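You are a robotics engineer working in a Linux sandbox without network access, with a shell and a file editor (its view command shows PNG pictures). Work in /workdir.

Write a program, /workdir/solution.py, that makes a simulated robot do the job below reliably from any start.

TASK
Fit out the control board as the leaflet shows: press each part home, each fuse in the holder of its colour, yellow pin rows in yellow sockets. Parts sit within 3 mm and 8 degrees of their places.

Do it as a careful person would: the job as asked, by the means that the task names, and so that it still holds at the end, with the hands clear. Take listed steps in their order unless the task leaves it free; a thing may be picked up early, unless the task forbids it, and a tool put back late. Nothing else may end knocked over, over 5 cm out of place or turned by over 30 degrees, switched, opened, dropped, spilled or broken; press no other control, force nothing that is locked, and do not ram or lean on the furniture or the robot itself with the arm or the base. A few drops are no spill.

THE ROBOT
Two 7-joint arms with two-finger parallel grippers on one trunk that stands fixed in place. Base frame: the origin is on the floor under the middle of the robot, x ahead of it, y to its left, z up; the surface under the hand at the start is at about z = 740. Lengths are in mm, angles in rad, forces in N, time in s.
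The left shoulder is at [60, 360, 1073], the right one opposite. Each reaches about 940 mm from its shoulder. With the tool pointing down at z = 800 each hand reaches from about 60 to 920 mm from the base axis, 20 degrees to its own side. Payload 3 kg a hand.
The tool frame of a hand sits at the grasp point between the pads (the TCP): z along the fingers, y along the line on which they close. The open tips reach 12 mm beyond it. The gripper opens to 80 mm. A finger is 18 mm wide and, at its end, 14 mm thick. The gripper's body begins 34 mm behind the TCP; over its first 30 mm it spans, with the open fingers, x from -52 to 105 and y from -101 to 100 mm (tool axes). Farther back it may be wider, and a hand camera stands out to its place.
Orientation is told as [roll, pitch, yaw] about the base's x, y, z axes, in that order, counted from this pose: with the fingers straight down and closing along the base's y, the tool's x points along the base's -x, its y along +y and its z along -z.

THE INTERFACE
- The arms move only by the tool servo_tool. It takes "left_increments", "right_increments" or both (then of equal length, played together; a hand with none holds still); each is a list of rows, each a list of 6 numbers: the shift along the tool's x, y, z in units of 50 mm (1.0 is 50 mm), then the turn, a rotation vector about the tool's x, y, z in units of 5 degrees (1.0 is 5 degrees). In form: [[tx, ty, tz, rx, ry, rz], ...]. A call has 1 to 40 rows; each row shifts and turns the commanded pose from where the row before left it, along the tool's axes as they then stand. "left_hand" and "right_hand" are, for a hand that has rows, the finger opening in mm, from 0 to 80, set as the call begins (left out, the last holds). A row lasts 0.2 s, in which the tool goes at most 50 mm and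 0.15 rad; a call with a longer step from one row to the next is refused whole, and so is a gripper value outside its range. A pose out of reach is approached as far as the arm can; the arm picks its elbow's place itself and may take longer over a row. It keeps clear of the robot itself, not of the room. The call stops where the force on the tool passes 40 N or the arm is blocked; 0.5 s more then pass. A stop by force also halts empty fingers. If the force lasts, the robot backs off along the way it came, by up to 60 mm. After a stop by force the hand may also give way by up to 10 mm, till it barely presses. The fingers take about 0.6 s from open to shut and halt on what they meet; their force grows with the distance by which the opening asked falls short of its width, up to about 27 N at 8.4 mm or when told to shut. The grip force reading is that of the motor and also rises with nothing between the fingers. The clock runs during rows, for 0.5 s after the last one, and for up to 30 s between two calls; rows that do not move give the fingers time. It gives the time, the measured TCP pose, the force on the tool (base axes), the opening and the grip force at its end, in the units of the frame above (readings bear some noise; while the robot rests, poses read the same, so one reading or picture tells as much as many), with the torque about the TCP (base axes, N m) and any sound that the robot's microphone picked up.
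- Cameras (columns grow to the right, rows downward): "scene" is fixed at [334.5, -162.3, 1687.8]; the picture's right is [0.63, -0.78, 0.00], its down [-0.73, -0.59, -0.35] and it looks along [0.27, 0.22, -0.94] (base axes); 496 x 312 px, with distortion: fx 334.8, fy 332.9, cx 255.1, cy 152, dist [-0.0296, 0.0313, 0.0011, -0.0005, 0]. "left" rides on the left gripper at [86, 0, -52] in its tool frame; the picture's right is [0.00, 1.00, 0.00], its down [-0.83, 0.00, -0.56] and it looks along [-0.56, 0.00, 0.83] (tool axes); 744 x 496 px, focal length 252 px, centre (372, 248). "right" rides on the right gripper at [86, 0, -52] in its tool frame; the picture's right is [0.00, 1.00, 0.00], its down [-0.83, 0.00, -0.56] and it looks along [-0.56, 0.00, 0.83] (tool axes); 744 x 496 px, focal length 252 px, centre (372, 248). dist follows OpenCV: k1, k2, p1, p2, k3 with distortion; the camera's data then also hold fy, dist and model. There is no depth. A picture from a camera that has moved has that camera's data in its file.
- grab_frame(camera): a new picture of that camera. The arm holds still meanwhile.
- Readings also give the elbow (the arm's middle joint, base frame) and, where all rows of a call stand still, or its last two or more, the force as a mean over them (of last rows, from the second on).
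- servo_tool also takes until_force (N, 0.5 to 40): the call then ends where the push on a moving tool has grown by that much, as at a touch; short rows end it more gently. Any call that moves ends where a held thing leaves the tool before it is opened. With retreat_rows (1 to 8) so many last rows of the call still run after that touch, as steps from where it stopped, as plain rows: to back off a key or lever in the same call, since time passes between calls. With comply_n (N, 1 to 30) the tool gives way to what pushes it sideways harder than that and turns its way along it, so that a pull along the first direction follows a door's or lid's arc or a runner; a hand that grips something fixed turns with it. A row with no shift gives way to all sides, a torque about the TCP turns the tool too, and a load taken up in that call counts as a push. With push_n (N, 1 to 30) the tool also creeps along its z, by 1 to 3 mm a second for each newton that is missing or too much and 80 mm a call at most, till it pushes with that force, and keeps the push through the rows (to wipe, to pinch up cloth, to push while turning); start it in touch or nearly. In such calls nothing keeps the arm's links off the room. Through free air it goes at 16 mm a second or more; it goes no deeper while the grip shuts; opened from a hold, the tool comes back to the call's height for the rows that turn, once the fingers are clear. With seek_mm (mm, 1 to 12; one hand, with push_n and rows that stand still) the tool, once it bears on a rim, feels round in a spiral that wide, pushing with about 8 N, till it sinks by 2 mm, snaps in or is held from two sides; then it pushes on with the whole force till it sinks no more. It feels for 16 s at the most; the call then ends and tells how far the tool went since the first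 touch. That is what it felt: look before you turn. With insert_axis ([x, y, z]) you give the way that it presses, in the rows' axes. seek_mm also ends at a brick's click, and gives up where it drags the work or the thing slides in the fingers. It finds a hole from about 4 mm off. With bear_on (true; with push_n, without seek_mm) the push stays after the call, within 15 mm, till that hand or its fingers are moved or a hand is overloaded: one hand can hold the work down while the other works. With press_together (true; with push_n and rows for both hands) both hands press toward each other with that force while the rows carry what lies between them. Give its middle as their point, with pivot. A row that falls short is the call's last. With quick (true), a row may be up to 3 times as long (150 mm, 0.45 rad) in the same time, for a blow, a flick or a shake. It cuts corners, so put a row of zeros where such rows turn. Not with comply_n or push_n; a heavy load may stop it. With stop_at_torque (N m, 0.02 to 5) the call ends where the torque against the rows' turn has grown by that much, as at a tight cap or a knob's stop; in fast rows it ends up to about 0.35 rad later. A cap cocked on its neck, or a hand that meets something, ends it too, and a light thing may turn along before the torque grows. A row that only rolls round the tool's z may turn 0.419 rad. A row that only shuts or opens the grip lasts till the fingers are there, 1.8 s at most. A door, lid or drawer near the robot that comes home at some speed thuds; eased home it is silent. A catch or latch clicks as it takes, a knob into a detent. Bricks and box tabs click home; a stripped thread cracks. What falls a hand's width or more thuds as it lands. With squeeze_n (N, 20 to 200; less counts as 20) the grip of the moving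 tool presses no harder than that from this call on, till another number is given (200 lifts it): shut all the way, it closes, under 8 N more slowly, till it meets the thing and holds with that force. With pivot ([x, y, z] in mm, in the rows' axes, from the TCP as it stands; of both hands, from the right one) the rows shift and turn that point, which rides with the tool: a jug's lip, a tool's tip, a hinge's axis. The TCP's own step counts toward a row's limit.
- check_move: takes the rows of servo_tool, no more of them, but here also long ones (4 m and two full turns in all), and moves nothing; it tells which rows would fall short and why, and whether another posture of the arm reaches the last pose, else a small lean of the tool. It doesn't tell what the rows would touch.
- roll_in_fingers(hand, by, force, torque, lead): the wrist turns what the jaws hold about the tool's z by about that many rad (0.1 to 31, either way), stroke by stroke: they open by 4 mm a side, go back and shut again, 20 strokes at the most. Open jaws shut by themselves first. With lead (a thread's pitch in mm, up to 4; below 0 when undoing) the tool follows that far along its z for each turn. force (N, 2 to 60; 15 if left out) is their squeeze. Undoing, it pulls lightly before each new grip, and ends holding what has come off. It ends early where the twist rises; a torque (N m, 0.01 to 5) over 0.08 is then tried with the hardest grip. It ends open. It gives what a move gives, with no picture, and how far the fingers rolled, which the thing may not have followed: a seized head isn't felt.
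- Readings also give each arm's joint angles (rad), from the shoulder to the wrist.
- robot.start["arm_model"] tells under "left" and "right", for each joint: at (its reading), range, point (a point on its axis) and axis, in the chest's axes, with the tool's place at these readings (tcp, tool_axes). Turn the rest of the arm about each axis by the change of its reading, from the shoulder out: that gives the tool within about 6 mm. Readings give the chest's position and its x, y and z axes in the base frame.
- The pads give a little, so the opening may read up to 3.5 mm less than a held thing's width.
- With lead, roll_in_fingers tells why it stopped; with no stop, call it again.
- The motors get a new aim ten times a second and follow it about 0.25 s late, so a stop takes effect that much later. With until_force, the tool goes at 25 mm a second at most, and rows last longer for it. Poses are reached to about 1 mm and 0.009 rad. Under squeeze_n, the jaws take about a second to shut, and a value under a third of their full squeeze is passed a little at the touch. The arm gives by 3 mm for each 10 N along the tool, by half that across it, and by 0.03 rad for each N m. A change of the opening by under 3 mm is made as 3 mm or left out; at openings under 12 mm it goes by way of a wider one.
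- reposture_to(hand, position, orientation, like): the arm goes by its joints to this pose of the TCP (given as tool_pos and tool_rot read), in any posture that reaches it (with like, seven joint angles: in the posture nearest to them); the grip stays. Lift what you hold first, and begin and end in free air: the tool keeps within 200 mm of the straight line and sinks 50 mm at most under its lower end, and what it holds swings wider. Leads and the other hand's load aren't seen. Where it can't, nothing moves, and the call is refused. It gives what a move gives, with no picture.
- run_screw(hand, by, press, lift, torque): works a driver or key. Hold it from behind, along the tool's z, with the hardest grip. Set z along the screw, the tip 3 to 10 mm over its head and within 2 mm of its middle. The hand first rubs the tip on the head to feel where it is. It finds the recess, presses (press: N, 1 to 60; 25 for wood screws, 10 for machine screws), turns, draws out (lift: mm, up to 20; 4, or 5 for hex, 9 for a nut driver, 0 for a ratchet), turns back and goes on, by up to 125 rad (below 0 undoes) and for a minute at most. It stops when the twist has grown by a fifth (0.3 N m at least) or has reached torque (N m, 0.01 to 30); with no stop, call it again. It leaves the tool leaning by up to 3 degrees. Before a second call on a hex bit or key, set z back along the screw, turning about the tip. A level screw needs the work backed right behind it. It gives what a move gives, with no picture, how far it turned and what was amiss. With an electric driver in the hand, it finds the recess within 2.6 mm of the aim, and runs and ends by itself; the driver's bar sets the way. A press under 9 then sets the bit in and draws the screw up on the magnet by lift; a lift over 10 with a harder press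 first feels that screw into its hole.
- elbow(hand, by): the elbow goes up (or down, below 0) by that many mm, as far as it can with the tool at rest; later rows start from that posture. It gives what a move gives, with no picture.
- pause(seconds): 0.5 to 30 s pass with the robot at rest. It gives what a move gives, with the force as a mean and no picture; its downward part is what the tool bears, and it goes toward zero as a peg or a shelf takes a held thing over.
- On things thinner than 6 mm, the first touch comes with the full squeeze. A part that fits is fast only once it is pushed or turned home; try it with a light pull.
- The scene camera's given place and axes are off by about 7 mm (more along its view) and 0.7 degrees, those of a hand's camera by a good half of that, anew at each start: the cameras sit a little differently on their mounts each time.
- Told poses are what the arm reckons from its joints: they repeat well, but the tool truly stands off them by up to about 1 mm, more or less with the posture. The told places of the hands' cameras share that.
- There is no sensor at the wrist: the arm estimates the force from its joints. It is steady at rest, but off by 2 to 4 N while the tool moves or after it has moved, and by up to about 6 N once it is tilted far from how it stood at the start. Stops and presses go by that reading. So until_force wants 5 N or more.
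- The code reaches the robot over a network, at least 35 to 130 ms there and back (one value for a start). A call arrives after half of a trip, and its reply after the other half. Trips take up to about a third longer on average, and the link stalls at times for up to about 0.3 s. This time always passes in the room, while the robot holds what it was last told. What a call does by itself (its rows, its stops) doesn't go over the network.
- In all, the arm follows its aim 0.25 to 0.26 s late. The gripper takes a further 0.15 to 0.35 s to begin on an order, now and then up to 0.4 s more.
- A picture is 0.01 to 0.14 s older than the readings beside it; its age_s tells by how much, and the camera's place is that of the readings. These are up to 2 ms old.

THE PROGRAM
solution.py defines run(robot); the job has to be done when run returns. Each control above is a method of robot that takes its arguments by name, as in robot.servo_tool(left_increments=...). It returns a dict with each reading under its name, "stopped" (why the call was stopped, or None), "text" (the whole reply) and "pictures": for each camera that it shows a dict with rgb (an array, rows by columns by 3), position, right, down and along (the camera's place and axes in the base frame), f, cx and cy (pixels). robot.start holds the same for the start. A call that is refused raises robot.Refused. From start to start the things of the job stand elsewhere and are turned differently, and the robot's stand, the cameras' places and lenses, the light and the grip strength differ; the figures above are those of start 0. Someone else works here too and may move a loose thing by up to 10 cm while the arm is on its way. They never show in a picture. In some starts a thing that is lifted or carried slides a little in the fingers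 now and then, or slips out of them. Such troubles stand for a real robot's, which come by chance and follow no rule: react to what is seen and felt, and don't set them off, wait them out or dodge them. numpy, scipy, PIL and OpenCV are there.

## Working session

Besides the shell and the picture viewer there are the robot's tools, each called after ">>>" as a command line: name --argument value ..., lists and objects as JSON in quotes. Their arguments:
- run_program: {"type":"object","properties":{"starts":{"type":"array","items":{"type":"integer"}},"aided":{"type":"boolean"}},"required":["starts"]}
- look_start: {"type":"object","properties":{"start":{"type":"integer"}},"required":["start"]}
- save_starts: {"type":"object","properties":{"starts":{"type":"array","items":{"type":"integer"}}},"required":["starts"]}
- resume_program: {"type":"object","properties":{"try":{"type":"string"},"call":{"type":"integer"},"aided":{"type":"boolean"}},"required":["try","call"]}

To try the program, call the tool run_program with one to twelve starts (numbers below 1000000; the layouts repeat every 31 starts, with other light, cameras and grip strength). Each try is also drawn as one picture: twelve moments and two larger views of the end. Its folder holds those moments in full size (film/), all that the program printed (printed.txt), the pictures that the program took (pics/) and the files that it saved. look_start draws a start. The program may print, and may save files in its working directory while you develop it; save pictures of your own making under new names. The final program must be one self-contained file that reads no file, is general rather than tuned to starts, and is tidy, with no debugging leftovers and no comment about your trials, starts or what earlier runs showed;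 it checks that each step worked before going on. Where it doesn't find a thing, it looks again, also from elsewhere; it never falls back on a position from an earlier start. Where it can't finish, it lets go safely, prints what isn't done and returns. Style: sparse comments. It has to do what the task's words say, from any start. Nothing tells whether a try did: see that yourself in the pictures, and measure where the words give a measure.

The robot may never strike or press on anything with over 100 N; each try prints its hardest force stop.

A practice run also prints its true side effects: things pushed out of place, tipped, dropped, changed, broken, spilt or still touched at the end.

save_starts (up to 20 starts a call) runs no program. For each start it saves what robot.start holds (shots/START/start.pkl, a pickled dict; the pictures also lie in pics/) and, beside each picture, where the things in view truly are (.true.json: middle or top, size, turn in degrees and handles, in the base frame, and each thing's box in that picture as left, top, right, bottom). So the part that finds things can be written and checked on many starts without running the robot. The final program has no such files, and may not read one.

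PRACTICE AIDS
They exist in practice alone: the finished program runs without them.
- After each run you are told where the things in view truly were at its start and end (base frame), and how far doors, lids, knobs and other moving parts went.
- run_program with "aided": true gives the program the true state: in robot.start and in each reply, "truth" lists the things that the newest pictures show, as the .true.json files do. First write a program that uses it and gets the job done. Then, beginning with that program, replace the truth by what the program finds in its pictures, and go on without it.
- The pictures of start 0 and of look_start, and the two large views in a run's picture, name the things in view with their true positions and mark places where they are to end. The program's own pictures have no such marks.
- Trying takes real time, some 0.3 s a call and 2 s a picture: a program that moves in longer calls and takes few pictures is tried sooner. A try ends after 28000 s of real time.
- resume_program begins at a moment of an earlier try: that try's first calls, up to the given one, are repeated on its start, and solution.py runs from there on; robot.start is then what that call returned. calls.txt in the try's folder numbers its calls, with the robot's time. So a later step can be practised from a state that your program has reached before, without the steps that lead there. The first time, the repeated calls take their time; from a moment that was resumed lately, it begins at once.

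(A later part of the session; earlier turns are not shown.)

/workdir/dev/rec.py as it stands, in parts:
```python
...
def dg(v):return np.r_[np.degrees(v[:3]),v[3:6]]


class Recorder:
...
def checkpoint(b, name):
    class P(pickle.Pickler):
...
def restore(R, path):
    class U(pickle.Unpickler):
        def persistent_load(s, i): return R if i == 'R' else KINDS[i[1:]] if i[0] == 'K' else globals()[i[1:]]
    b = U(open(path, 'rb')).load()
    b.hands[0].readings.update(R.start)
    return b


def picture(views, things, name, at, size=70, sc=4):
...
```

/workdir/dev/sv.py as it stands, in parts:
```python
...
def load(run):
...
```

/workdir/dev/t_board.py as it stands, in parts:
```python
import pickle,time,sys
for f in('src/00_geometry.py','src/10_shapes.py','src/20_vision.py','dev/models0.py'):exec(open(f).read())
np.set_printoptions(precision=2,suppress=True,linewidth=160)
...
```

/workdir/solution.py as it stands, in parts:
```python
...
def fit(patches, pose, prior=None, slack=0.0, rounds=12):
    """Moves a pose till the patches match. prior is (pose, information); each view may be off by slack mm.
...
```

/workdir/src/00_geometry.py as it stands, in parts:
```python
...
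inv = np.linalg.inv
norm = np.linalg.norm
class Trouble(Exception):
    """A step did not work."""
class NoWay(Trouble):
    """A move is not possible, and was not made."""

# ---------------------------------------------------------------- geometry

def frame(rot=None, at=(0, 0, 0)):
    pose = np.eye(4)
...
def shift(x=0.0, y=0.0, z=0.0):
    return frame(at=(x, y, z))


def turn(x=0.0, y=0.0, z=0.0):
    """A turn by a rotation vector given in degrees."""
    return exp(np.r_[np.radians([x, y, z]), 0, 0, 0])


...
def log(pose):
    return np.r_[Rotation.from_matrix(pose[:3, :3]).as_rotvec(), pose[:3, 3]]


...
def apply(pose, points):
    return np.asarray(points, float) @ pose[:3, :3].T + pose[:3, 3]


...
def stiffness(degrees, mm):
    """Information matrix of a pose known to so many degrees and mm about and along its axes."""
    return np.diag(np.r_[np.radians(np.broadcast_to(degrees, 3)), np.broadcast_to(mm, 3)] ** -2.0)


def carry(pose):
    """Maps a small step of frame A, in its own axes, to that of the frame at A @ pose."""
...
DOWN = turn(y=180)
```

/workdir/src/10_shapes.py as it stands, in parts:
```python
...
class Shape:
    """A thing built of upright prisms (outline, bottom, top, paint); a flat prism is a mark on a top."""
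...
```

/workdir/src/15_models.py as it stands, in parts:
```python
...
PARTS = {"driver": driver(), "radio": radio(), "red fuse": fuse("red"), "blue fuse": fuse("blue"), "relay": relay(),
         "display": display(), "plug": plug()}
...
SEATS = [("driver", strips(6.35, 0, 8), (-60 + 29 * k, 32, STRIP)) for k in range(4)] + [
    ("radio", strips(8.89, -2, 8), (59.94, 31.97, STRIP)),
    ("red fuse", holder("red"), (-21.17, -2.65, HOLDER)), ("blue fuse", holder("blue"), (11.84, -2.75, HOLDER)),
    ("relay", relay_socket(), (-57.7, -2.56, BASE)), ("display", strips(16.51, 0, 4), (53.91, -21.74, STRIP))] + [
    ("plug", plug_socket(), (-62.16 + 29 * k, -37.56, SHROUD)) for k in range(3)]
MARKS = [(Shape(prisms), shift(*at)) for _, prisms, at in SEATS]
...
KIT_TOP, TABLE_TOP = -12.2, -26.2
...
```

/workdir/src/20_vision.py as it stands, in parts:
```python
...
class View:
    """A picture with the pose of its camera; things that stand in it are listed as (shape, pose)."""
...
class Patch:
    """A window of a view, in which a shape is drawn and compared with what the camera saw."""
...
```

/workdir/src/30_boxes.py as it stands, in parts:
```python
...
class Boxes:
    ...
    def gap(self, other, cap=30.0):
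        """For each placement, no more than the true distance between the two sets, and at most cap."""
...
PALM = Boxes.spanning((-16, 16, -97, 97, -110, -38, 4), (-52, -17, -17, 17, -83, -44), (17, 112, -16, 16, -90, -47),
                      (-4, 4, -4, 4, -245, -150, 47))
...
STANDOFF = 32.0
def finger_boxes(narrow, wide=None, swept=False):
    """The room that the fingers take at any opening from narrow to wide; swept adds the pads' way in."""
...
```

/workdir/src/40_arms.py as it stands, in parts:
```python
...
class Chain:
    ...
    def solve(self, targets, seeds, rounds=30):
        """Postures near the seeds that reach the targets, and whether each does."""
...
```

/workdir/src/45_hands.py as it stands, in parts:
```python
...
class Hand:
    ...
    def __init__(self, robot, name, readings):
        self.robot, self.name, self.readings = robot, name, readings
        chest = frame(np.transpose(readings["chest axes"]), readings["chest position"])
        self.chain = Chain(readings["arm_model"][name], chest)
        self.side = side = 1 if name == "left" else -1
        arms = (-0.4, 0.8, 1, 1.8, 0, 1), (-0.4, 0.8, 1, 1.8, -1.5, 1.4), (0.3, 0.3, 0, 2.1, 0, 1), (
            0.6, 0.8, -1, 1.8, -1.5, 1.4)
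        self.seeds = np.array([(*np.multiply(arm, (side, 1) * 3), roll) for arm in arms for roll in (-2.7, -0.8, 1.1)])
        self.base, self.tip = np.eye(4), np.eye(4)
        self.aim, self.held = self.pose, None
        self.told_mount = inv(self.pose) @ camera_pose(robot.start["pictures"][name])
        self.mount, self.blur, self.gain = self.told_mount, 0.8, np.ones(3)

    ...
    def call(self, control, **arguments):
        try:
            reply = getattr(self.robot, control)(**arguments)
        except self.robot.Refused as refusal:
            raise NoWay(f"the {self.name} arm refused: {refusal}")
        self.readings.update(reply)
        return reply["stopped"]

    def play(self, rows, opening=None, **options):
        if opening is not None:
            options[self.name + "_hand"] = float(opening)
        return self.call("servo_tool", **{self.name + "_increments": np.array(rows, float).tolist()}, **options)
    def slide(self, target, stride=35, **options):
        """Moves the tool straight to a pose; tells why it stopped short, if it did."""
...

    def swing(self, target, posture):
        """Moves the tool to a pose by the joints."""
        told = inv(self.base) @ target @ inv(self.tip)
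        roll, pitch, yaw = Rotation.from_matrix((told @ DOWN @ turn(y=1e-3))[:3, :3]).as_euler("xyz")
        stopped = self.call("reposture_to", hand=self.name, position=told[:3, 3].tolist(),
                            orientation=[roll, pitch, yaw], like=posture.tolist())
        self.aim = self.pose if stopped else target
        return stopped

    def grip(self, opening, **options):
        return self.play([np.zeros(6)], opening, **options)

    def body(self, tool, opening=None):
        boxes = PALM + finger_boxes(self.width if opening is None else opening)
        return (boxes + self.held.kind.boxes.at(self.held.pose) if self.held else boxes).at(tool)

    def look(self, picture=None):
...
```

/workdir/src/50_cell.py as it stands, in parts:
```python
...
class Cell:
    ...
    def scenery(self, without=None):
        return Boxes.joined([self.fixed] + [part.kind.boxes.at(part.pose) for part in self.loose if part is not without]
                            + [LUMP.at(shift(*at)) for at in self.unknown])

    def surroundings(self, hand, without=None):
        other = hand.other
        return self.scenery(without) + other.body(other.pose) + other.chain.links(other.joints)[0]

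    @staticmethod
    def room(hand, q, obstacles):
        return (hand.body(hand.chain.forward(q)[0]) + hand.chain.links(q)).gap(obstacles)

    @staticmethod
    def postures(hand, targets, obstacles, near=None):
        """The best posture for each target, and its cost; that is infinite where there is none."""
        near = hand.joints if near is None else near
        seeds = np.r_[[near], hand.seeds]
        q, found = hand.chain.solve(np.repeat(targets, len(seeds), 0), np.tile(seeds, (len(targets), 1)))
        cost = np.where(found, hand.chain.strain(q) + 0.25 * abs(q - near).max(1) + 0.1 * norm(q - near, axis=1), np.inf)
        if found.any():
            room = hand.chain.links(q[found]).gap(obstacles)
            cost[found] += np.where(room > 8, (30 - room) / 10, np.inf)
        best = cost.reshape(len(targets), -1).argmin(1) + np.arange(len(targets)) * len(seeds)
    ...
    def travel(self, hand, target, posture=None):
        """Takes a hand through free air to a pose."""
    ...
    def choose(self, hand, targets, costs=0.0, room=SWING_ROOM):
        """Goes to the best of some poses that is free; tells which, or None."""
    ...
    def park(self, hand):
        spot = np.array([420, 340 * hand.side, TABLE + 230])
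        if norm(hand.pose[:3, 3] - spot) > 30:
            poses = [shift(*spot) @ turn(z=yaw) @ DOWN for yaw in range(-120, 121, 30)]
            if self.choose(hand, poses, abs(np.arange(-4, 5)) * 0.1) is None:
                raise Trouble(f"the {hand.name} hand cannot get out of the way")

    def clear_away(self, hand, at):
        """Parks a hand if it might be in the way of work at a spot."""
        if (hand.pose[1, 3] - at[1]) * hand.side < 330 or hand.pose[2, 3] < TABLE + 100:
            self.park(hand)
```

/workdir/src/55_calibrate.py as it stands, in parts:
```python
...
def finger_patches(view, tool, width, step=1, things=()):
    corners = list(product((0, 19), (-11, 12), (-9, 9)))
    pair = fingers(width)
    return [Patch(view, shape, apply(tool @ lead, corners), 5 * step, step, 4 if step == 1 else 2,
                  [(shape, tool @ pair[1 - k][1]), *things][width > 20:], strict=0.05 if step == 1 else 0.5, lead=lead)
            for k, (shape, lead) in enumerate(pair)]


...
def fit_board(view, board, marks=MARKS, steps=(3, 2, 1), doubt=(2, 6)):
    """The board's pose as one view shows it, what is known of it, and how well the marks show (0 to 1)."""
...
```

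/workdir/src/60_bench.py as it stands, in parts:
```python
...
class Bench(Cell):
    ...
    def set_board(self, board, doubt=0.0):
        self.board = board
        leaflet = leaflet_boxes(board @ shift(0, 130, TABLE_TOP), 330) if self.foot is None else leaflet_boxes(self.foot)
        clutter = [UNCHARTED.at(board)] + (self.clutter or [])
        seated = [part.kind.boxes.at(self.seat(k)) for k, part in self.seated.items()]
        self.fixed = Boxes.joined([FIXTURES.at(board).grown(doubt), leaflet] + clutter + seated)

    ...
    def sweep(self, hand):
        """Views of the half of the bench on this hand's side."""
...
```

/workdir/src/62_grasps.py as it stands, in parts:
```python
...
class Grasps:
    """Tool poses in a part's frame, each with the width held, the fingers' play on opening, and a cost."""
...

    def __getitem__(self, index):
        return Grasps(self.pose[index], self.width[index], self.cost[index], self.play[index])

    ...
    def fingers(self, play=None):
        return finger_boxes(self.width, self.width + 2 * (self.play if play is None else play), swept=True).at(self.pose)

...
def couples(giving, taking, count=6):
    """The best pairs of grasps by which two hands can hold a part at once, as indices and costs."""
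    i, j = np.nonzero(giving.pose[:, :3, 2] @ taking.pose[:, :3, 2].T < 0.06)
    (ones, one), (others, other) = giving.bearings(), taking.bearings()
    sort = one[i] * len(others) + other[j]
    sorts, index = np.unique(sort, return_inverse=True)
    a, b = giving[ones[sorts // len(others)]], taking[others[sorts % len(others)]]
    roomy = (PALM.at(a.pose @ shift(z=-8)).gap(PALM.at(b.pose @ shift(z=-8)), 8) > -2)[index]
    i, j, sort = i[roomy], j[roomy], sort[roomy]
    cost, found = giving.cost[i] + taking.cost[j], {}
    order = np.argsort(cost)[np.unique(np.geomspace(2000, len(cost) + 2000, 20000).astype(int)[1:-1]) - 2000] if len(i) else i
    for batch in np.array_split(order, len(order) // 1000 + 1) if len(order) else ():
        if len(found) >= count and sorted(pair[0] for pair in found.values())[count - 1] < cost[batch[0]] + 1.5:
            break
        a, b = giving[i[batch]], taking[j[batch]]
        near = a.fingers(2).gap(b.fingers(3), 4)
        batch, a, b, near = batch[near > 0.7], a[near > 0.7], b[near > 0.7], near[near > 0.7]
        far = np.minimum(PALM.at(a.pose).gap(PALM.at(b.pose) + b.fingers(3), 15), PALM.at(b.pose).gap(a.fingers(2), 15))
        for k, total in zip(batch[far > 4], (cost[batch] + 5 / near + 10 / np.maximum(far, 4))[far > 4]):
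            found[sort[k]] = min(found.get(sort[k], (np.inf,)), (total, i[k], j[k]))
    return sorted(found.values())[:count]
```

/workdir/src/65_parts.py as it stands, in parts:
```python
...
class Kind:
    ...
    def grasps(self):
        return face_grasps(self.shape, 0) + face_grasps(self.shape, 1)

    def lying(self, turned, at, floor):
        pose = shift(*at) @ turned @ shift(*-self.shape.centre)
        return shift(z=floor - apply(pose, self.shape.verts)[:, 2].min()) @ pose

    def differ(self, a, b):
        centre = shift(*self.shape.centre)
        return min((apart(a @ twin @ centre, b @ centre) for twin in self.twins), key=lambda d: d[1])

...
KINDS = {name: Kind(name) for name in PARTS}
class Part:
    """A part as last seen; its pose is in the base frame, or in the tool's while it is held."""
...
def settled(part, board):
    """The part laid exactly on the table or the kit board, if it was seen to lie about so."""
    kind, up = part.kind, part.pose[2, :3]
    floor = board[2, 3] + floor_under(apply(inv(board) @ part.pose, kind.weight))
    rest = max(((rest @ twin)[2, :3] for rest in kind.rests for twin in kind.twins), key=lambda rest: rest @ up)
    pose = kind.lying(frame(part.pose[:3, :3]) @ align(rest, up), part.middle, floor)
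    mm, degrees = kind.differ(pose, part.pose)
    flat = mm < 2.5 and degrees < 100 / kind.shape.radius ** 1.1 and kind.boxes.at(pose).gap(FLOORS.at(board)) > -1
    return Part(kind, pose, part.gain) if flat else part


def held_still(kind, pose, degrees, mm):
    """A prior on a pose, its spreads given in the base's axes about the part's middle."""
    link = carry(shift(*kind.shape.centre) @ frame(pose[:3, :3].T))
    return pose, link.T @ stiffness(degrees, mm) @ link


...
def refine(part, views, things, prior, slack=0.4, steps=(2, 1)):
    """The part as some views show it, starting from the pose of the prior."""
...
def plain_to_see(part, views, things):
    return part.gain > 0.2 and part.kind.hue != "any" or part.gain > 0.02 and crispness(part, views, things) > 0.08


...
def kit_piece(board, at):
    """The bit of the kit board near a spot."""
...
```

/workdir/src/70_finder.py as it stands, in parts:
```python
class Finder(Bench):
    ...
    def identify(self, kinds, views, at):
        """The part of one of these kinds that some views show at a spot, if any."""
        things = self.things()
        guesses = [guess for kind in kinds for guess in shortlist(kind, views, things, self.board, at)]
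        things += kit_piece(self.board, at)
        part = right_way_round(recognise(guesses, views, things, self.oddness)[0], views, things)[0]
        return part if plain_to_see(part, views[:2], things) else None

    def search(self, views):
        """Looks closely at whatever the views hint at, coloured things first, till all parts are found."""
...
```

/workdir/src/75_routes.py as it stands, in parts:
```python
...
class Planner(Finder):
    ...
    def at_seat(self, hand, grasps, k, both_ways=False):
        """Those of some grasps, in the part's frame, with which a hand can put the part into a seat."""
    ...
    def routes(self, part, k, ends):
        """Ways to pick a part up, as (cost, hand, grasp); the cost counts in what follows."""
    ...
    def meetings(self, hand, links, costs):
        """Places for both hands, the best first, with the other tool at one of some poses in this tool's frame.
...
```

```bash
cd /workdir; export OMP_NUM_THREADS=1; sed -i 's|degrees < 100 / kind.shape.radius \*\* 1.1|degrees < 8|' src/65_parts.py; sed -i 's|10 / np.maximum(far, 4)|16 / np.maximum(far, 4)|' src/62_grasps.py
python3 - <<'E'
p='src/62_grasps.py';t=open(p).read()
t=t.replace('''    def __getitem__(self, index):
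        return Grasps(''','''    @staticmethod
    def of(hand):
        """The grasp in which a hand has its part."""
        return Grasps(inv(hand.held.pose)[None], np.array([hand.span]), 0)

    def __getitem__(self, index):
        return Grasps(''')
open(p,'w').write(t)
p='src/45_hands.py';t=open(p).read()
t=t.replace("self.aim, self.held = self.pose, None","self.aim, self.held, self.span = self.pose, None, 0")
t=t.replace('''        self.readings.update(reply)
        return reply["stopped"]
''','''        self.readings.update(reply)
        if self.held and self.width < min(self.span - 3.7, self.span / 2):
            part, self.held, self.aim = self.held, None, self.pose
            raise Lost(part.kind, self.pose[:3, 3])
        return reply["stopped"]
''').replace("min(self.span - 3.7, self.span / 2)","1.2")
t=t.replace('''    def swing(self''','''    def move(self, target, **options):
        stopped = self.slide(target, **options)
        if stopped:
            raise Trouble(f"the {self.name} hand was stopped: {stopped}")

    def release(self, play):
        self.held = None
        self.grip(min(self.span + 2 * play, 80))

    def swing(self''')
open(p,'w').write(t)
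p='src/00_geometry.py';t=open(p).read()
t=t.replace('''

# ---------------------------------------------------------------- geometry''','''

class Lost(Trouble):
    """A part is not where it was thought to be."""

    def __init__(self, kind, at):
        super().__init__(f"the {kind.name} is no longer at {at.round()}")
        self.kind, self.at = kind, at


# ---------------------------------------------------------------- geometry''')
open(p,'w').write(t)
p='src/70_finder.py';t=open(p).read()
t=t.replace("return part if plain_to_see(part, views[:2], things) else None","return settled(part, self.board) if plain_to_see(part, views[:2], things) else None")
t+='''
    def survey(self):
        self.search([view for hand in self.hands[::-1] for view in self.sweep(hand)])
'''
open(p,'w').write(t)
E
cat > src/80_handling.py <<'E'


# ---------------------------------------------------------------- handling a part

TOUCH = 6.0


def in_grip(part, tool, degrees, mm):
    """A prior on a held part, which may have slid by so much between the pads."""
    link = carry(inv(part.pose))
    return tool @ part.pose, link.T @ stiffness((1, degrees, 1), (mm, 0.3, mm)) @ link


def held_patches(part, views, pose, things, step):
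    points = apply(pose, part.kind.shape.verts)
    patches = [Patch(view, part.kind.shape, points, 3 + 3 * step, step, 3, things + view.things, strict=0.2) for view in views]
    return [patch for patch in patches if not patch.empty]


def lined_up(view, own, part, things):
    """Another camera's view of a hand, set right by that hand's fingers; and the move that this took."""
    tool, prior = own.tool, (own.tool, stiffness(0.3, 2.5))
    for step in (3, 2, 1):
        held = part.kind.shape, tool @ part.pose
        patches = finger_patches(view, tool, own.width, step, [held] + view.things + things)
        if step > 1:
            pair = [(shape, tool @ lead) for shape, lead in fingers(own.width)]
            patches += [Patch(view, held[0], apply(held[1], held[0].verts), 5 * step, step, 2, pair + view.things + things,
                              strict=0.5, lead=part.pose)]
        tool = fit(patches, tool, prior)[0]
    move = own.tool @ inv(tool)
    things = own.things + [(shape, move @ pose) for shape, pose in view.things]
    return View(view.image, move @ view.pose, view.focal, view.centre, view.blur, things), move


class Handler(Planner):
    """Picks parts up, measures how they sit in the fingers, passes them on and puts them down."""

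    def pick(self, hand, part, grasp):
        kind = part.kind
        self.clear_away(hand.other, part.middle)
        hand.grip(grasp.width + 2 * grasp.play)
        self.travel(hand, part.pose @ grasp.pose @ shift(z=-STANDOFF))
        view, things = hand.look(), self.things(part) + kit_piece(self.board, part.middle)
        seen = refine(part, [view], things, held_still(kind, part.pose, (1, 1, 4), (2.5, 2.5, 0.3)), 0)
        trace("hover", seen.middle - part.middle, part.gain, seen.gain, views=[view], things=[(kind.shape, seen.pose)])
        if not plain_to_see(seen, [view], things) or kind.differ(seen.pose, part.pose)[0] > 4:
            self.loose.remove(part)
            raise Lost(kind, part.middle)
        part.pose = seen.pose
        target = part.pose @ grasp.pose
        low = finger_boxes(grasp.width).at(target).gap(FLOORS.at(self.board)) < 2
        hand.move(target @ shift(z=6 - STANDOFF))
        for force in (TOUCH, TOUCH + 4):
            hand.slide(target @ shift(z=2.5 * low), until_force=force)
            short = -(inv(target) @ hand.pose)[2, 3]
            if short < 2.5:
                break
        trace("down", dg(log(inv(target) @ hand.pose)), low, hand.force)
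        if short < 2.5:
            hand.grip(0)
        self.loose.remove(part)
        trace("grip", hand.width, grasp.width)
        if short >= 2.5 or hand.width < min(grasp.width / 2, 7):
            hand.grip(grasp.width + 2 * grasp.play)
            hand.move(target @ shift(z=-STANDOFF))
            raise Lost(kind, part.middle)
        off = (inv(hand.pose) @ target)[:3, 3] * (1, 0, 1)
        hand.held, hand.span = Part(kind, shift(*off) @ inv(grasp.pose), part.gain), hand.width + 1
        hand.move(shift(z=45) @ hand.pose)

    def gauge(self, hand, both=False, degrees=6, mm=2):
        """Measures a held part with its hand's camera or both; gives the views and how the other arm stands off."""
        part, own, things = hand.held, hand.look(), self.things()
        views, move, far = [own], np.eye(4), hand.other.look() if both else None
        prior = in_grip(part, own.tool, degrees, mm)
        for step in (2, 1):
            if both:
                views[1:], move = (lambda view, move: ([view], move))(*lined_up(far, own, part, things))
            patches = held_patches(part, views, own.tool @ part.pose, things, step)
            pose, _, information = fit(patches, own.tool @ part.pose, prior, 0.15 * both)
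            part.pose = inv(own.tool) @ pose
        part.gain = min(patch.gain(pose) for patch in patches)
        trace("gauge", hand.name, dg(log(inv(own.tool) @ pose @ inv(inv(own.tool) @ prior[0]))), [round(p.gain(pose), 2) for p in patches],
              dg(log(inv(own.tool) @ move @ own.tool)), "sd", dg(np.sqrt(np.diag(inv(information / ECHO + prior[1])))),
              views=views, things=[(part.kind.shape, pose)] + own.things)
        return views, move

    def meet(self, hand, links, costs, opening=None):
        """Brings the other tool to one of some poses in this hand's frame, or to a way short of it; tells which."""
        other = hand.other
        for n, tool, mine, its in self.meetings(hand, links, costs):
            try:
                if (hand.body(tool) + hand.chain.links(mine)[0]).gap(other.body(other.pose) + other.chain.links(other.joints)[0], 80) < 80:
                    self.park(other)
                self.travel(hand, tool, mine)
                other.grip(80 if opening is None else opening[n])
                target = hand.pose @ links[n] @ shift(z=0 if opening is None else -STANDOFF)
                (its,), _ = other.chain.solve(target[None], its[None])
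                self.travel(other, target, its)
                return n
            except NoWay as why:
                trace("no meeting", why)
        raise NoWay("the hands find no place to meet")

    def inspect(self, hand):
        """Has the other hand look at the held part from the side of the finger tips."""
        other, links, costs = hand.other, [], []
        middle = apply(hand.held.pose, hand.held.kind.shape.centre) + (0, 0, 3)
        for (x, y), roll in product(((15, 35), (15, -35), (0, 55), (0, -55), (-25, 30), (-25, -30)), range(0, 360, 60)):
            links.append(shift(*middle) @ turn(x=y, y=x) @ turn(z=roll) @ DOWN @ shift(z=-125) @ inv(other.mount))
            costs.append(abs(x - 15) / 40)
        free = np.flatnonzero(other.body(np.array(links), 80).gap(hand.body(np.eye(4))) > 16)
        self.meet(hand, [links[n] for n in free], [costs[n] for n in free])
        self.gauge(hand, True)

    def pass_over(self, giver, ends):
        """Hands the part to the other hand, in one of the given grasps."""
        taker, giving = giver.other, Grasps.of(giver)
        pairs = couples(giving, ends)
        if not pairs:
            raise NoWay("the other hand cannot take the part")
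        takes = ends[[j for _, _, j in pairs]]
        plays = np.array([2.5, 3.5, 5.0])
        takes.play = plays[np.argmax([np.minimum(takes.fingers(play).gap(giver.body(giving.pose[0])[:10], 3), 0.6 * play) for play in plays], 0)]
        grasp = takes[self.meet(giver, giver.held.pose @ takes.pose, [pair[0] for pair in pairs], takes.width + 2 * takes.play)]
        _, move = self.gauge(giver, True)
        giving, part = Grasps.of(giver), giver.held
        same = ends[(abs(ends.pose[:, :3, :3] - grasp.pose[:3, :3]).max((1, 2)) < 0.01) & (abs(ends.width - grasp.width) < 1)]
        pairs = couples(giving, same)
        if not pairs:
            raise NoWay("the other hand cannot take the part")
        grasp = same[pairs[0][2]]
        target = inv(move) @ giver.pose @ part.pose @ grasp.pose
        trace("take", pairs[0][0], grasp.pose[:3, 3], grasp.pose[:3, 2], grasp.width)
        taker.move(target @ shift(z=6 - STANDOFF))
        for force in (TOUCH, TOUCH + 3):
            taker.slide(target, until_force=force)
            short = -(inv(target) @ taker.pose)[2, 3]
            if short < 1.5:
                taker.grip(0)
                break
        trace("taken", dg(log(inv(target) @ taker.pose)), taker.width, taker.force, giver.force)
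        if short >= 1.5 or not -3.5 < taker.width - grasp.width < 1.5:
            taker.grip(grasp.width + 7)
            taker.move(target @ shift(z=-STANDOFF))
            raise Trouble("the other hand got no hold of the part")
        off = (inv(taker.pose) @ target)[:3, 3] * (1, 0, 1)
        taker.held, taker.span = Part(part.kind, shift(*off) @ inv(grasp.pose), part.gain), taker.width + 1
        giver.release(2.5)
        giver.move(giver.pose @ shift(z=-STANDOFF - 5))
        giver.grip(60)

    def put_down(self, hand):
        """Lays the held part on the free table before the kit board; gives the spot."""
        part, kind, scenery = hand.held, hand.held.kind, self.scenery()
        spots = apply(self.board, list(product(range(-150, 151, 50), (-175, -215), (TABLE_TOP,))))
        crowd = [sum(max(90 - norm((spot - other.middle)[:2]), 0) for other in self.loose) for spot in spots]
        spot = spots[np.argmin(np.array(crowd) + norm(spots[:, :2] - (470, 0), axis=1) / 10)]
        rests = [kind.lying(turn(z=yaw) @ rest @ twin, spot, spot[2])
                 for rest in kind.rests for twin in kind.twins for yaw in range(0, 360, 30)]
        tools = np.array(rests) @ inv(part.pose)
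        drop = np.maximum(0.3 - finger_boxes(hand.span, hand.span + 8).at(tools).gap(FLOORS.at(self.board)), 0)
        tools[:, 2, 3] += drop
        costs = drop + 5 * (1 + tools[:, 2, 2]) + 0.4 * np.array([apply(rest, kind.weight)[2] - spot[2] for rest in rests])
        costs[(PALM.at(tools).gap(scenery) < 6) | (tools[:, 2, 2] > -0.6)] = np.inf
        self.clear_away(hand.other, spot)
        n = self.choose(hand, shift(z=30) @ tools, costs)
        if n is None:
            raise NoWay("there is no way to put the part down")
        hand.slide(shift(z=-4) @ tools[n], until_force=TOUCH)
        hand.release(4)
        hand.move(hand.pose @ shift(z=-STANDOFF - 10))
        return spot + (0, 0, 6)
E
cat > src/85_seating.py <<'E'


# ---------------------------------------------------------------- seating a part

FILLED = [Shape(prisms + PARTS[name]) for name, prisms, _ in SEATS]


class Fitter(Handler):
    """Presses parts home and checks them."""

    def marks(self):
        return [(FILLED[k] if k in self.seated else shape, lead) for k, (shape, lead) in enumerate(MARKS)]

    def sight_board(self, view):
        """The board as this view has it."""
        board, information, gain = fit_board(view, self.board, self.marks(), doubt=((0.1, 0.1, 1), (3, 3, 0.7)))
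        trace("board", dg(log(inv(self.board) @ board)), round(gain, 2), "sd", dg(np.sqrt(np.diag(inv(information / ECHO + stiffness(0.1, 3))))))
        return board

    def hover(self, hand, k):
        """Holds the part over its seat; gives the seat's pose."""
        part = hand.held
        self.park(hand.other)
        twins = part.kind.twins
        tools = np.array([self.seat(k) @ twin @ inv(part.pose) for twin in twins])
        costs = np.where(PALM.at(tools).gap(self.scenery()) > 4, 0, np.inf)
        n = self.choose(hand, shift(z=35) @ tools, costs)
        if n is None:
            raise NoWay("the part cannot be brought to its seat")
        (view,), _ = self.gauge(hand, degrees=1, mm=0.3)
        view.things.append((part.kind.shape, view.tool @ part.pose))
        seat = self.sight_board(view) @ MARKS[k][1]
        trace("seat", dg(log(inv(self.seat(k)) @ seat)), views=[view], things=[(MARKS[k][0], seat)], at=seat[:3, 3])
        return seat @ twins[n]
E
cat >> dev/rec.py <<'E'


TRACE = {'n': 0, 'R': None, 'pics': True}


def trace(tag, *a, views=None, things=(), at=None):
    R = TRACE['R']; n = R.n if R else 0
    print(n, tag, *[round(float(x), 2) if isinstance(x, (float, np.floating)) else x for x in a], flush=True)
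    if views and TRACE['pics']:
        at = apply(things[0][1], things[0][0].centre) if at is None else at
        picture(views, things, f'p{n:04d}_{tag}', at, 60, 3)
        with open(f'v{n:04d}_{tag}.pkl', 'wb') as f:
            pickle.dump([dict(im=v.image.astype('f2'), pose=v.pose, f=v.focal, blur=v.blur, things=[p for _, p in v.things]) for v in views] + [[p for _, p in things]], f) if TRACE.get('dump') else 0
        if not TRACE.get('dump'): os.remove(f'v{n:04d}_{tag}.pkl')


def resume(robot, path, n):
    R = TRACE['R'] = Recorder(robot); R.n = n
    return R, restore(R, path)
E
cat > dev/x6.py <<'E'
def old(R,run,s):
    st=pickle.load(open(f'/workdir/shots/{s}/start.pkl','rb'));now=R.start;R.start=st;b=Fitter(R);b.hands[0].readings.update(now)
    d=pickle.load(open(f'/workdir/runs/{run}/state.pkl','rb'));b.set_board(d['board'])
    for h,k in zip(b.hands,d['hands']):h.__dict__.update(k);h.aim=h.pose
    return b
def run(robot):
    R=TRACE['R']=Recorder(robot);R.n=39;b=old(R,'015_start17',17);t0=time.time()
    b.survey();print([(p.kind.name,p.middle.round().tolist(),round(p.gain,2)) for p in b.loose],time.time()-t0);checkpoint(b,f'ck{R.n}');print('ck',R.n)
    TRACE['dump']=1
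    k=0;ends={h:b.at_seat(h,KINDS['driver'].grasps,k,True) for h in b.hands}
    (c,h,g),P=min(((w,P) for P in b.loose if P.kind.name=='driver' for w in b.routes(P,k,ends)[:1]),key=lambda x:x[0][0])
    b.pick(h,P,g);b.gauge(h);b.inspect(h);S=b.hover(h,k);b.S=S;checkpoint(b,f'ck{R.n}');print('ck',R.n,time.time()-t0)
E
./build.sh dev/rec.py dev/x6.py; cat build.sh
```

```text
#!/bin/sh
# build.sh [dev files...]: solution.py = src/*.py + the given files
cat src/*.py "$@" > solution.py
```

>>> resume_program --try "015_start17" --call 39 --aided true

```text
start 17: the program ran to its end; ended at 275 s after 121 calls; force stops 0; side effects: cb driver3 is still touched; picture: runs/017_start17/film.png
truly, at the start (base frame, mm): stepper driver middle [849.0, 189.0, 747.0], turned 43.0 degrees; stepper driver middle [809.0, 160.0, 761.0], turned -163.0 degrees; stepper driver middle [728.0, 242.0, 751.0], turned 93.0 degrees; stepper driver middle [722.0, -175.0, 761.0], turned -168.0 degrees; radio module middle [859.0, -200.0, 747.0], turned -153.0 degrees; display module middle [805.0, -89.0, 761.0], turned 88.0 degrees; red blade fuse middle [790.0, -26.0, 756.0], turned -93.0 degrees; blue blade fuse middle [791.0, -266.0, 756.0], turned 65.0 degrees; heater relay middle [617.0, -264.0, 762.0], turned -72.0 degrees; terminal plug middle [727.0, -349.0, 746.0], turned 108.0 degrees; terminal plug middle [640.0, 105.0, 760.0], turned -10.0 degrees; terminal plug middle [556.0, -357.0, 748.0], turned -15.0 degrees; teal t-shirt middle [692.0, -533.0, 784.0], its own corners (two of the hem, then the upper outer ends) [[701.0, -627.0, 743.0], [673.0, -523.0, 742.0], [821.0, -614.0, 752.0], [633.0, -602.0, 741.0]], the middle of its top edge [725.0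, -423.0, 745.0], 12% lying open; control board middle [705.0, -40.0, 765.0], turned -90.0 degrees; control kit board middle [705.0, -40.0, 753.0], turned -90.0 degrees
truly, at the end (base frame, mm): stepper driver middle [809.0, 160.0, 761.0], turned -163.0 degrees; stepper driver middle [735.0, 21.0, 814.0], turned -90.0 degrees; stepper driver middle [722.0, -175.0, 761.0], turned -168.0 degrees; radio module middle [859.0, -200.0, 747.0], turned -153.0 degrees; display module middle [805.0, -89.0, 761.0], turned 88.0 degrees; red blade fuse middle [790.0, -26.0, 756.0], turned -93.0 degrees; blue blade fuse middle [791.0, -266.0, 756.0], turned 65.0 degrees; heater relay middle [617.0, -264.0, 762.0], turned -72.0 degrees; terminal plug middle [727.0, -349.0, 746.0], turned 108.0 degrees; terminal plug middle [640.0, 105.0, 760.0], turned -10.0 degrees; terminal plug middle [556.0, -357.0, 748.0], turned -15.0 degrees; control board middle [705.0, -40.0, 765.0], turned -90.0 degrees; control kit board middle [705.0, -40.0, 753.0], turned -90.0 degrees; controller leaflet middle [964.0, 75.0, 873.0], turned -88.0 degrees; teal t-shirt middle [692.0, -533.0, 784.0], its own corners (two of the hem, then the upper outer ends) [[701.0, -627.0, 743.0], [673.0, -523.0, 742.0], [821.0, -614.0, 752.0], [633.0, -602.0, 741.0]], the middle of its top edge [725.0, -423.0, 745.0], 12% lying open
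[('plug', [556.0, -358.0, 748.0], 0.86), ('plug', [727.0, -349.0, 747.0], 0.89), ('blue fuse', [791.0, -266.0, 757.0], 0.75), ('radio', [859.0, -198.0, 747.0], 0.51), ('driver', [722.0, -175.0, 762.0], 0.54), ('display', [806.0, -89.0, 761.0], 0.57), ('red fuse', [791.0, -26.0, 757.0], 0.67), ('plug', [640.0, 105.0, 761.0], 0.77), ('driver', [809.0, 160.0, 762.0], 0.57), ('driver', [849.0, 189.0, 748.0], 0.49), ('driver', [728.0, 242.0, 751.0], 0.51), ('relay', [617.0, -264.0, 762.0], 0.58)] 173.87336230278015
ck 140
146 hover [-0.18  0.08 -0.08] 0.51 0.54
148 down [ 0.02  0.09 -0.3   0.46  0.26 -0.02] False [ 0.4 -2.4  2.1]
149 grip 13.2 14.13
151 gauge left [-0.88  2.02 -1.36  0.06 -0.06  0.76] [0.32] [ 0.  0. -0.  0.  0.  0.] sd [0.18 0.55 0.27 0.28 0.05 0.15]
157 gauge left [ 0.47  1.47  0.46  0.53  0.15 -0.5 ] [0.21, 0.14] [-0.19  0.9   0.39 -1.05 -1.42 -4.82] sd [0.26 0.6  0.34 0.14 0.12 0.18]
160 gauge left [-0.17 -1.92 -0.12  0.41 -0.19  0.03] [0.28] [-0.  0. -0.  0.  0.  0.] sd [0.17 0.32 0.27 0.19 0.04 0.12]
160 board [-0.2   0.14  0.09 -0.1   0.36  0.72] 0.14 sd [0.05 0.04 0.04 0.09 0.04 0.06]
160 seat [-0.2   0.14  0.09 -0.12  0.3   0.76]
ck 160 209.55175065994263
```

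```bash
cd /workdir; cat > strip.py <<'E'
import sys,glob,cv2,numpy as np
run=glob.glob(f'/workdir/runs/{sys.argv[1]}*')[0];lo,hi=(int(x) for x in sys.argv[2:4]) if len(sys.argv)>3 else (0,9999);tags=sys.argv[4].split(',') if len(sys.argv)>4 else None
ims=[]
for f in sorted(glob.glob(run+'/p[0-9]*.png')):
    n=f.split('/')[-1]
    if lo<=int(n[1:5])<=hi and (not tags or n[6:-4] in tags):
        im=cv2.imread(f);cv2.putText(im,n[1:-4],(4,16),0,.55,(0,255,255),1);ims.append(im)
rows=[[]]
for im in ims:
    if sum(i.shape[1] for i in rows[-1])+im.shape[1]>1450:rows.append([])
    rows[-1].append(im)
rows=[np.hstack([np.pad(i,((0,max(len(j) for j in r)-len(i)),(0,0),(0,0))) for i in r]) for r in rows];w=max(r.shape[1] for r in rows)
cv2.imwrite('/workdir/v/a.png',np.vstack([np.pad(r,((0,2),(0,w-r.shape[1]),(0,0))) for r in rows]))
E
python3 strip.py 017; ls runs/017_start17 | head -30; tail -25 runs/017_start17/calls.txt
```

```text
calls.txt
ck140.pkl
ck160.pkl
film
film.png
p0146_hover.png
p0151_gauge.png
p0157_gauge.png
p0160_gauge.png
p0160_seat.png
pics
printed.txt
solution.py
v0146_hover.pkl
v0151_gauge.pkl
v0157_gauge.pkl
v0160_gauge.pkl
v0160_seat.pkl
136 228.0 s reposture_to
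137 228.0 s grab_frame
138 229.9 s reposture_to
139 231.1 s reposture_to
140 231.2 s grab_frame
141 242.2 s reposture_to
142 243.6 s servo_tool
143 246.8 s reposture_to
144 248.8 s reposture_to
145 251.0 s reposture_to
146 251.0 s grab_frame
147 251.9 s servo_tool
148 253.5 s servo_tool
149 254.7 s servo_tool
150 255.7 s servo_tool
151 255.7 s grab_frame
152 257.9 s reposture_to
153 260.2 s reposture_to
154 261.0 s servo_tool
155 265.1 s reposture_to
156 265.2 s grab_frame
157 265.3 s grab_frame
158 268.5 s reposture_to
159 274.5 s reposture_to
160 274.6 s grab_frame
```

View /workdir/v/a.png

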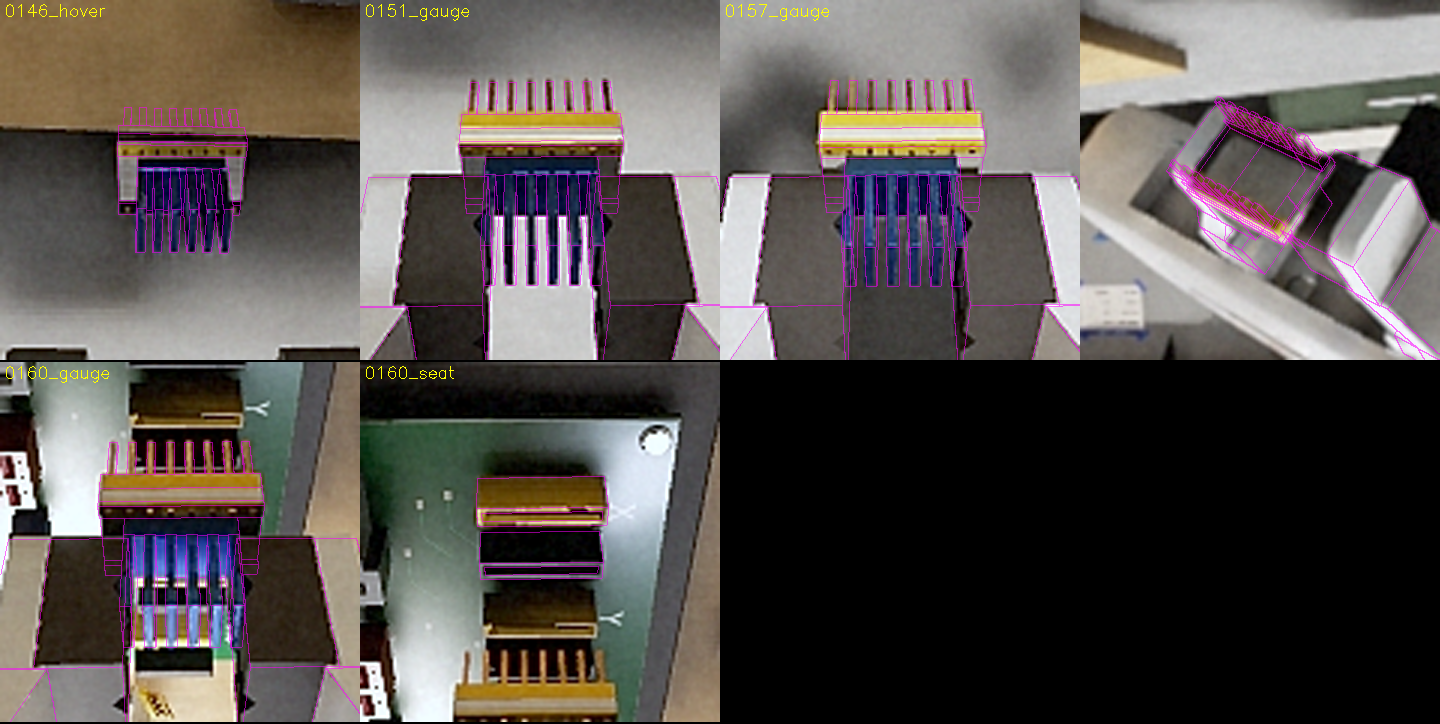

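```bash
cd /workdir; python3 - <<'E'
import cv2,glob,numpy as np
d='runs/017_start17/pics/';fs=sorted(glob.glob(d+'*.png'))[-4:];print(fs)
I=[cv2.imread(f) for f in fs]
def c(im,u,v,s=60):return cv2.resize(im[v-s:v+s,u-s:u+s],None,fx=6,fy=6,interpolation=cv2.INTER_CUBIC)
cv2.imwrite('v/a.png',np.vstack([np.hstack([c(I[0],372,345),c(I[2],372,248)]),np.hstack([cv2.resize(I[2],(720,480)),cv2.resize(I[3],(720,480))])]))
E
```

```text
['runs/017_start17/pics/182_left.png', 'runs/017_start17/pics/187_left.png', 'runs/017_start17/pics/188_right.png', 'runs/017_start17/pics/192_left.png']
```

View /workdir/v/a.png

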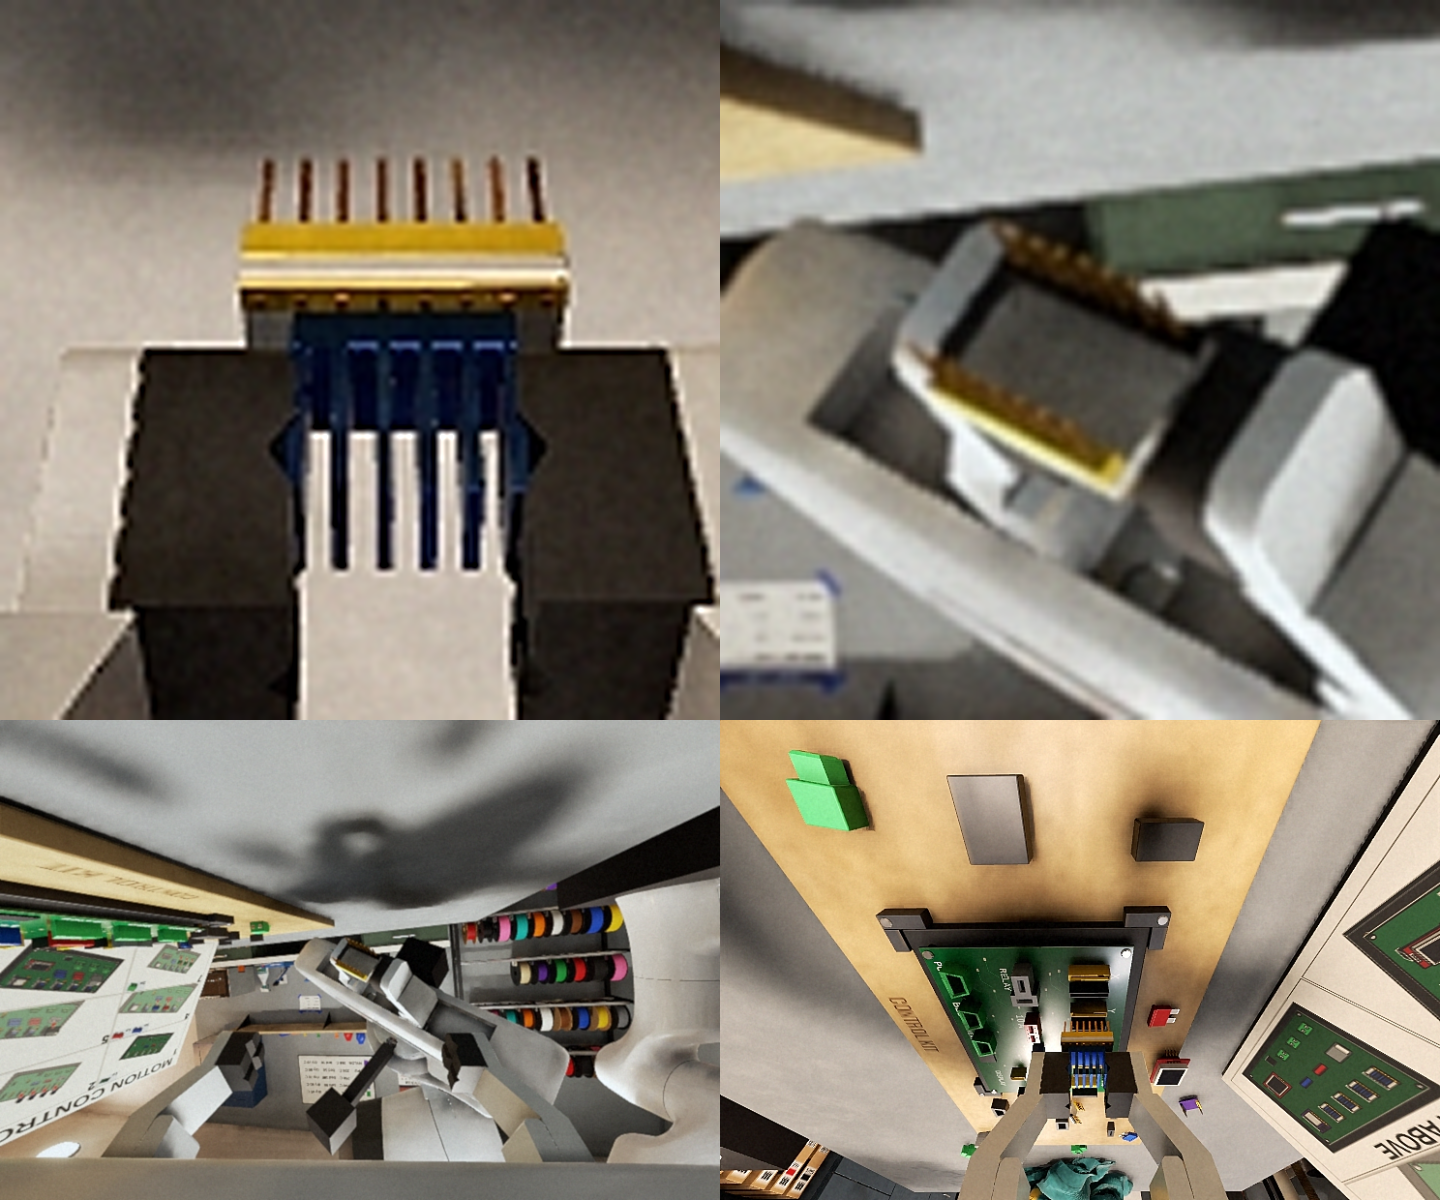

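```bash
cd /workdir; cat > dev/x7.py <<'E'
def run(robot):
    R,b=resume(robot,'/workdir/runs/017_start17/ck160.pkl',160);h=b.hands[0];S=b.S;P=h.held
    at=lambda x,y,z:S@shift(x,y,z)@inv(P.pose)
    where=lambda:dg(log(inv(S)@h.pose@P.pose))
    h.slide(at(0,0,9));print(where())
    for x,y in((0,0),(.5,0),(1,0),(1.5,0),(-.5,0),(-1,0),(-1.5,0),(0,.7),(0,1.4),(0,-.7),(0,-1.4)):
        h.slide(at(x,y,9));a=where();s=h.slide(at(x,y,2.2),until_force=6);print(x,y,a[3:],where(),h.force,s and s[:50],[l for l in R.last['text'].split('\n') if 'sound' in l or 'click' in l])
        h.slide(at(x,y,9))
    b.gauge(h)
E
./build.sh dev/rec.py dev/x7.py
```

```text
(no output)
```

>>> resume_program --try "017_start17" --call 160 --aided true

```text
start 17: the program ran to its end; ended at 305 s after 35 calls; force stops 0; side effects: cb driver3 is still touched; picture: runs/018_start17/film.png
truly, at the start (base frame, mm): stepper driver middle [849.0, 189.0, 747.0], turned 43.0 degrees; stepper driver middle [809.0, 160.0, 761.0], turned -163.0 degrees; stepper driver middle [728.0, 242.0, 751.0], turned 93.0 degrees; stepper driver middle [722.0, -175.0, 761.0], turned -168.0 degrees; radio module middle [859.0, -200.0, 747.0], turned -153.0 degrees; display module middle [805.0, -89.0, 761.0], turned 88.0 degrees; red blade fuse middle [790.0, -26.0, 756.0], turned -93.0 degrees; blue blade fuse middle [791.0, -266.0, 756.0], turned 65.0 degrees; heater relay middle [617.0, -264.0, 762.0], turned -72.0 degrees; terminal plug middle [727.0, -349.0, 746.0], turned 108.0 degrees; terminal plug middle [640.0, 105.0, 760.0], turned -10.0 degrees; terminal plug middle [556.0, -357.0, 748.0], turned -15.0 degrees; teal t-shirt middle [692.0, -533.0, 784.0], its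 own corners (two of the hem, then the upper outer ends) [[701.0, -627.0, 743.0], [673.0, -523.0, 742.0], [821.0, -614.0, 752.0], [633.0, -602.0, 741.0]], the middle of its top edge [725.0, -423.0, 745.0], 12% lying open; control board middle [705.0, -40.0, 765.0], turned -90.0 degrees; control kit board middle [705.0, -40.0, 753.0], turned -90.0 degrees
truly, at the end (base frame, mm): stepper driver middle [849.0, 189.0, 747.0], turned 43.0 degrees; stepper driver middle [734.0, 21.0, 788.0], turned -90.0 degrees; stepper driver middle [722.0, -175.0, 761.0], turned -168.0 degrees; radio module middle [859.0, -200.0, 747.0], turned -153.0 degrees; display module middle [805.0, -89.0, 761.0], turned 89.0 degrees; red blade fuse middle [790.0, -26.0, 756.0], turned -93.0 degrees; blue blade fuse middle [791.0, -266.0, 756.0], turned 65.0 degrees; heater relay middle [617.0, -263.0, 762.0], turned -72.0 degrees; terminal plug middle [727.0, -349.0, 746.0], turned 108.0 degrees; terminal plug middle [640.0, 105.0, 760.0], turned -9.0 degrees; terminal plug middle [556.0, -357.0, 748.0], turned -15.0 degrees; control board middle [705.0, -40.0, 765.0], turned -90.0 degrees; control kit board middle [705.0, -40.0, 753.0], turned -90.0 degrees; controller leaflet middle [964.0, 75.0, 873.0], turned -88.0 degrees; teal t-shirt middle [692.0, -533.0, 784.0], its own corners (two of the hem, then the upper outer ends) [[701.0, -627.0, 743.0], [673.0, -523.0, 742.0], [821.0, -614.0, 752.0], [633.0, -602.0, 741.0]], the middle of its top edge [725.0, -423.0, 745.0], 12% lying open
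[ 0.19 -0.06 -0.18  0.27  0.55  9.61]
0 0 [-0.03  0.22  8.91] [ 0.08 -0.05 -0.19  0.38  0.73  5.91] [ 0.3 -0.1  1. ] stopped in row 1 (left hand): the force on the too []
0.5 0 [ 0.36 -0.71  9.3 ] [ 0.08 -0.06  0.33  0.66 -0.6   6.41] [-0.5 -1.3  1.5] stopped in row 1 (left hand): the force on the too []
1 0 [-0.12  0.53  8.91] [ 0.08 -0.05 -0.25  0.39  0.83  5.61] [ 0.7 -0.8  2. ] stopped in row 1 (left hand): the force on the too []
1.5 0 [ 1.44 -0.68  9.3 ] [ 0.08 -0.06  0.21  2.57 -0.7   2.81] [ 0.4 -3.3  2.9] None []
-0.5 0 [-0.54 -0.94  9.  ] [ 0.08  0.    0.21 -0.04  0.61  6.01] [ 0.4 -1.6  1.6] stopped in row 1 (left hand): the force on the too []
-1 0 [-0.94 -0.67  9.2 ] [-0.21 -0.05 -0.08 -1.73 -0.16  6.7 ] [ 0.4 -1.1  1.1] stopped in row 1 (left hand): the force on the too []
-1.5 0 [-0.93 -0.27  8.6 ] [-0.21  0.01 -0.08 -1.64  0.04  6.5 ] [ 0.3 -1.3  0.9] stopped in row 1 (left hand): the force on the too []
0 0.7 [0.67 0.26 8.91] [ 0.25  0.06 -0.07  0.45  0.88  5.42] [ 0.7 -0.5  1. ] stopped in row 1 (left hand): the force on the too []
0 1.4 [-0.53  0.57  9.01] [ 0.25 -0.06 -0.07  0.09  1.48  5.31] [ 1.2 -2.5  1.9] stopped in row 1 (left hand): the force on the too []
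0 -0.7 [-0.07 -0.92  9.4 ] [-0.21  0.01 -0.08  0.15 -0.67  5.9 ] [ 0.5 -1.7  2.4] stopped in row 1 (left hand): the force on the too []
0 -1.4 [-0.25 -1.98  9.39] [-0.21 -0.05 -0.08  0.06 -1.67  6.09] [ 0.5 -1.9  1.8] stopped in row 1 (left hand): the force on the too []
195 gauge left [ 0.42 -1.35 -0.17  0.32  0.09  0.49] [0.4] [-0.  0.  0.  0.  0.  0.] sd [0.18 0.47 0.32 0.23 0.04 0.16]
```

```bash
cd /workdir; python3 - <<'E'
import cv2,glob,numpy as np
d='runs/018_start17/pics/';fs=sorted(glob.glob(d+'*.png'));print(fs[-3:],len(fs))
I=[cv2.imread(f) for f in fs[-1:]]+[cv2.imread('runs/017_start17/pics/192_left.png')]
def c(im,u,v,s=50):return cv2.resize(im[v-s:v+s,u-s:u+s],None,fx=7,fy=7,interpolation=cv2.INTER_CUBIC)
cv2.imwrite('v/a.png',np.hstack([c(I[0],372,325),c(I[1],378,275)]))
E
sed -n 1,12p runs/018_start17/printed.txt | cut -c1-200 >/dev/null
```

```text
['runs/018_start17/pics/193_left.png', 'runs/018_start17/pics/230_left.png'] 2
```

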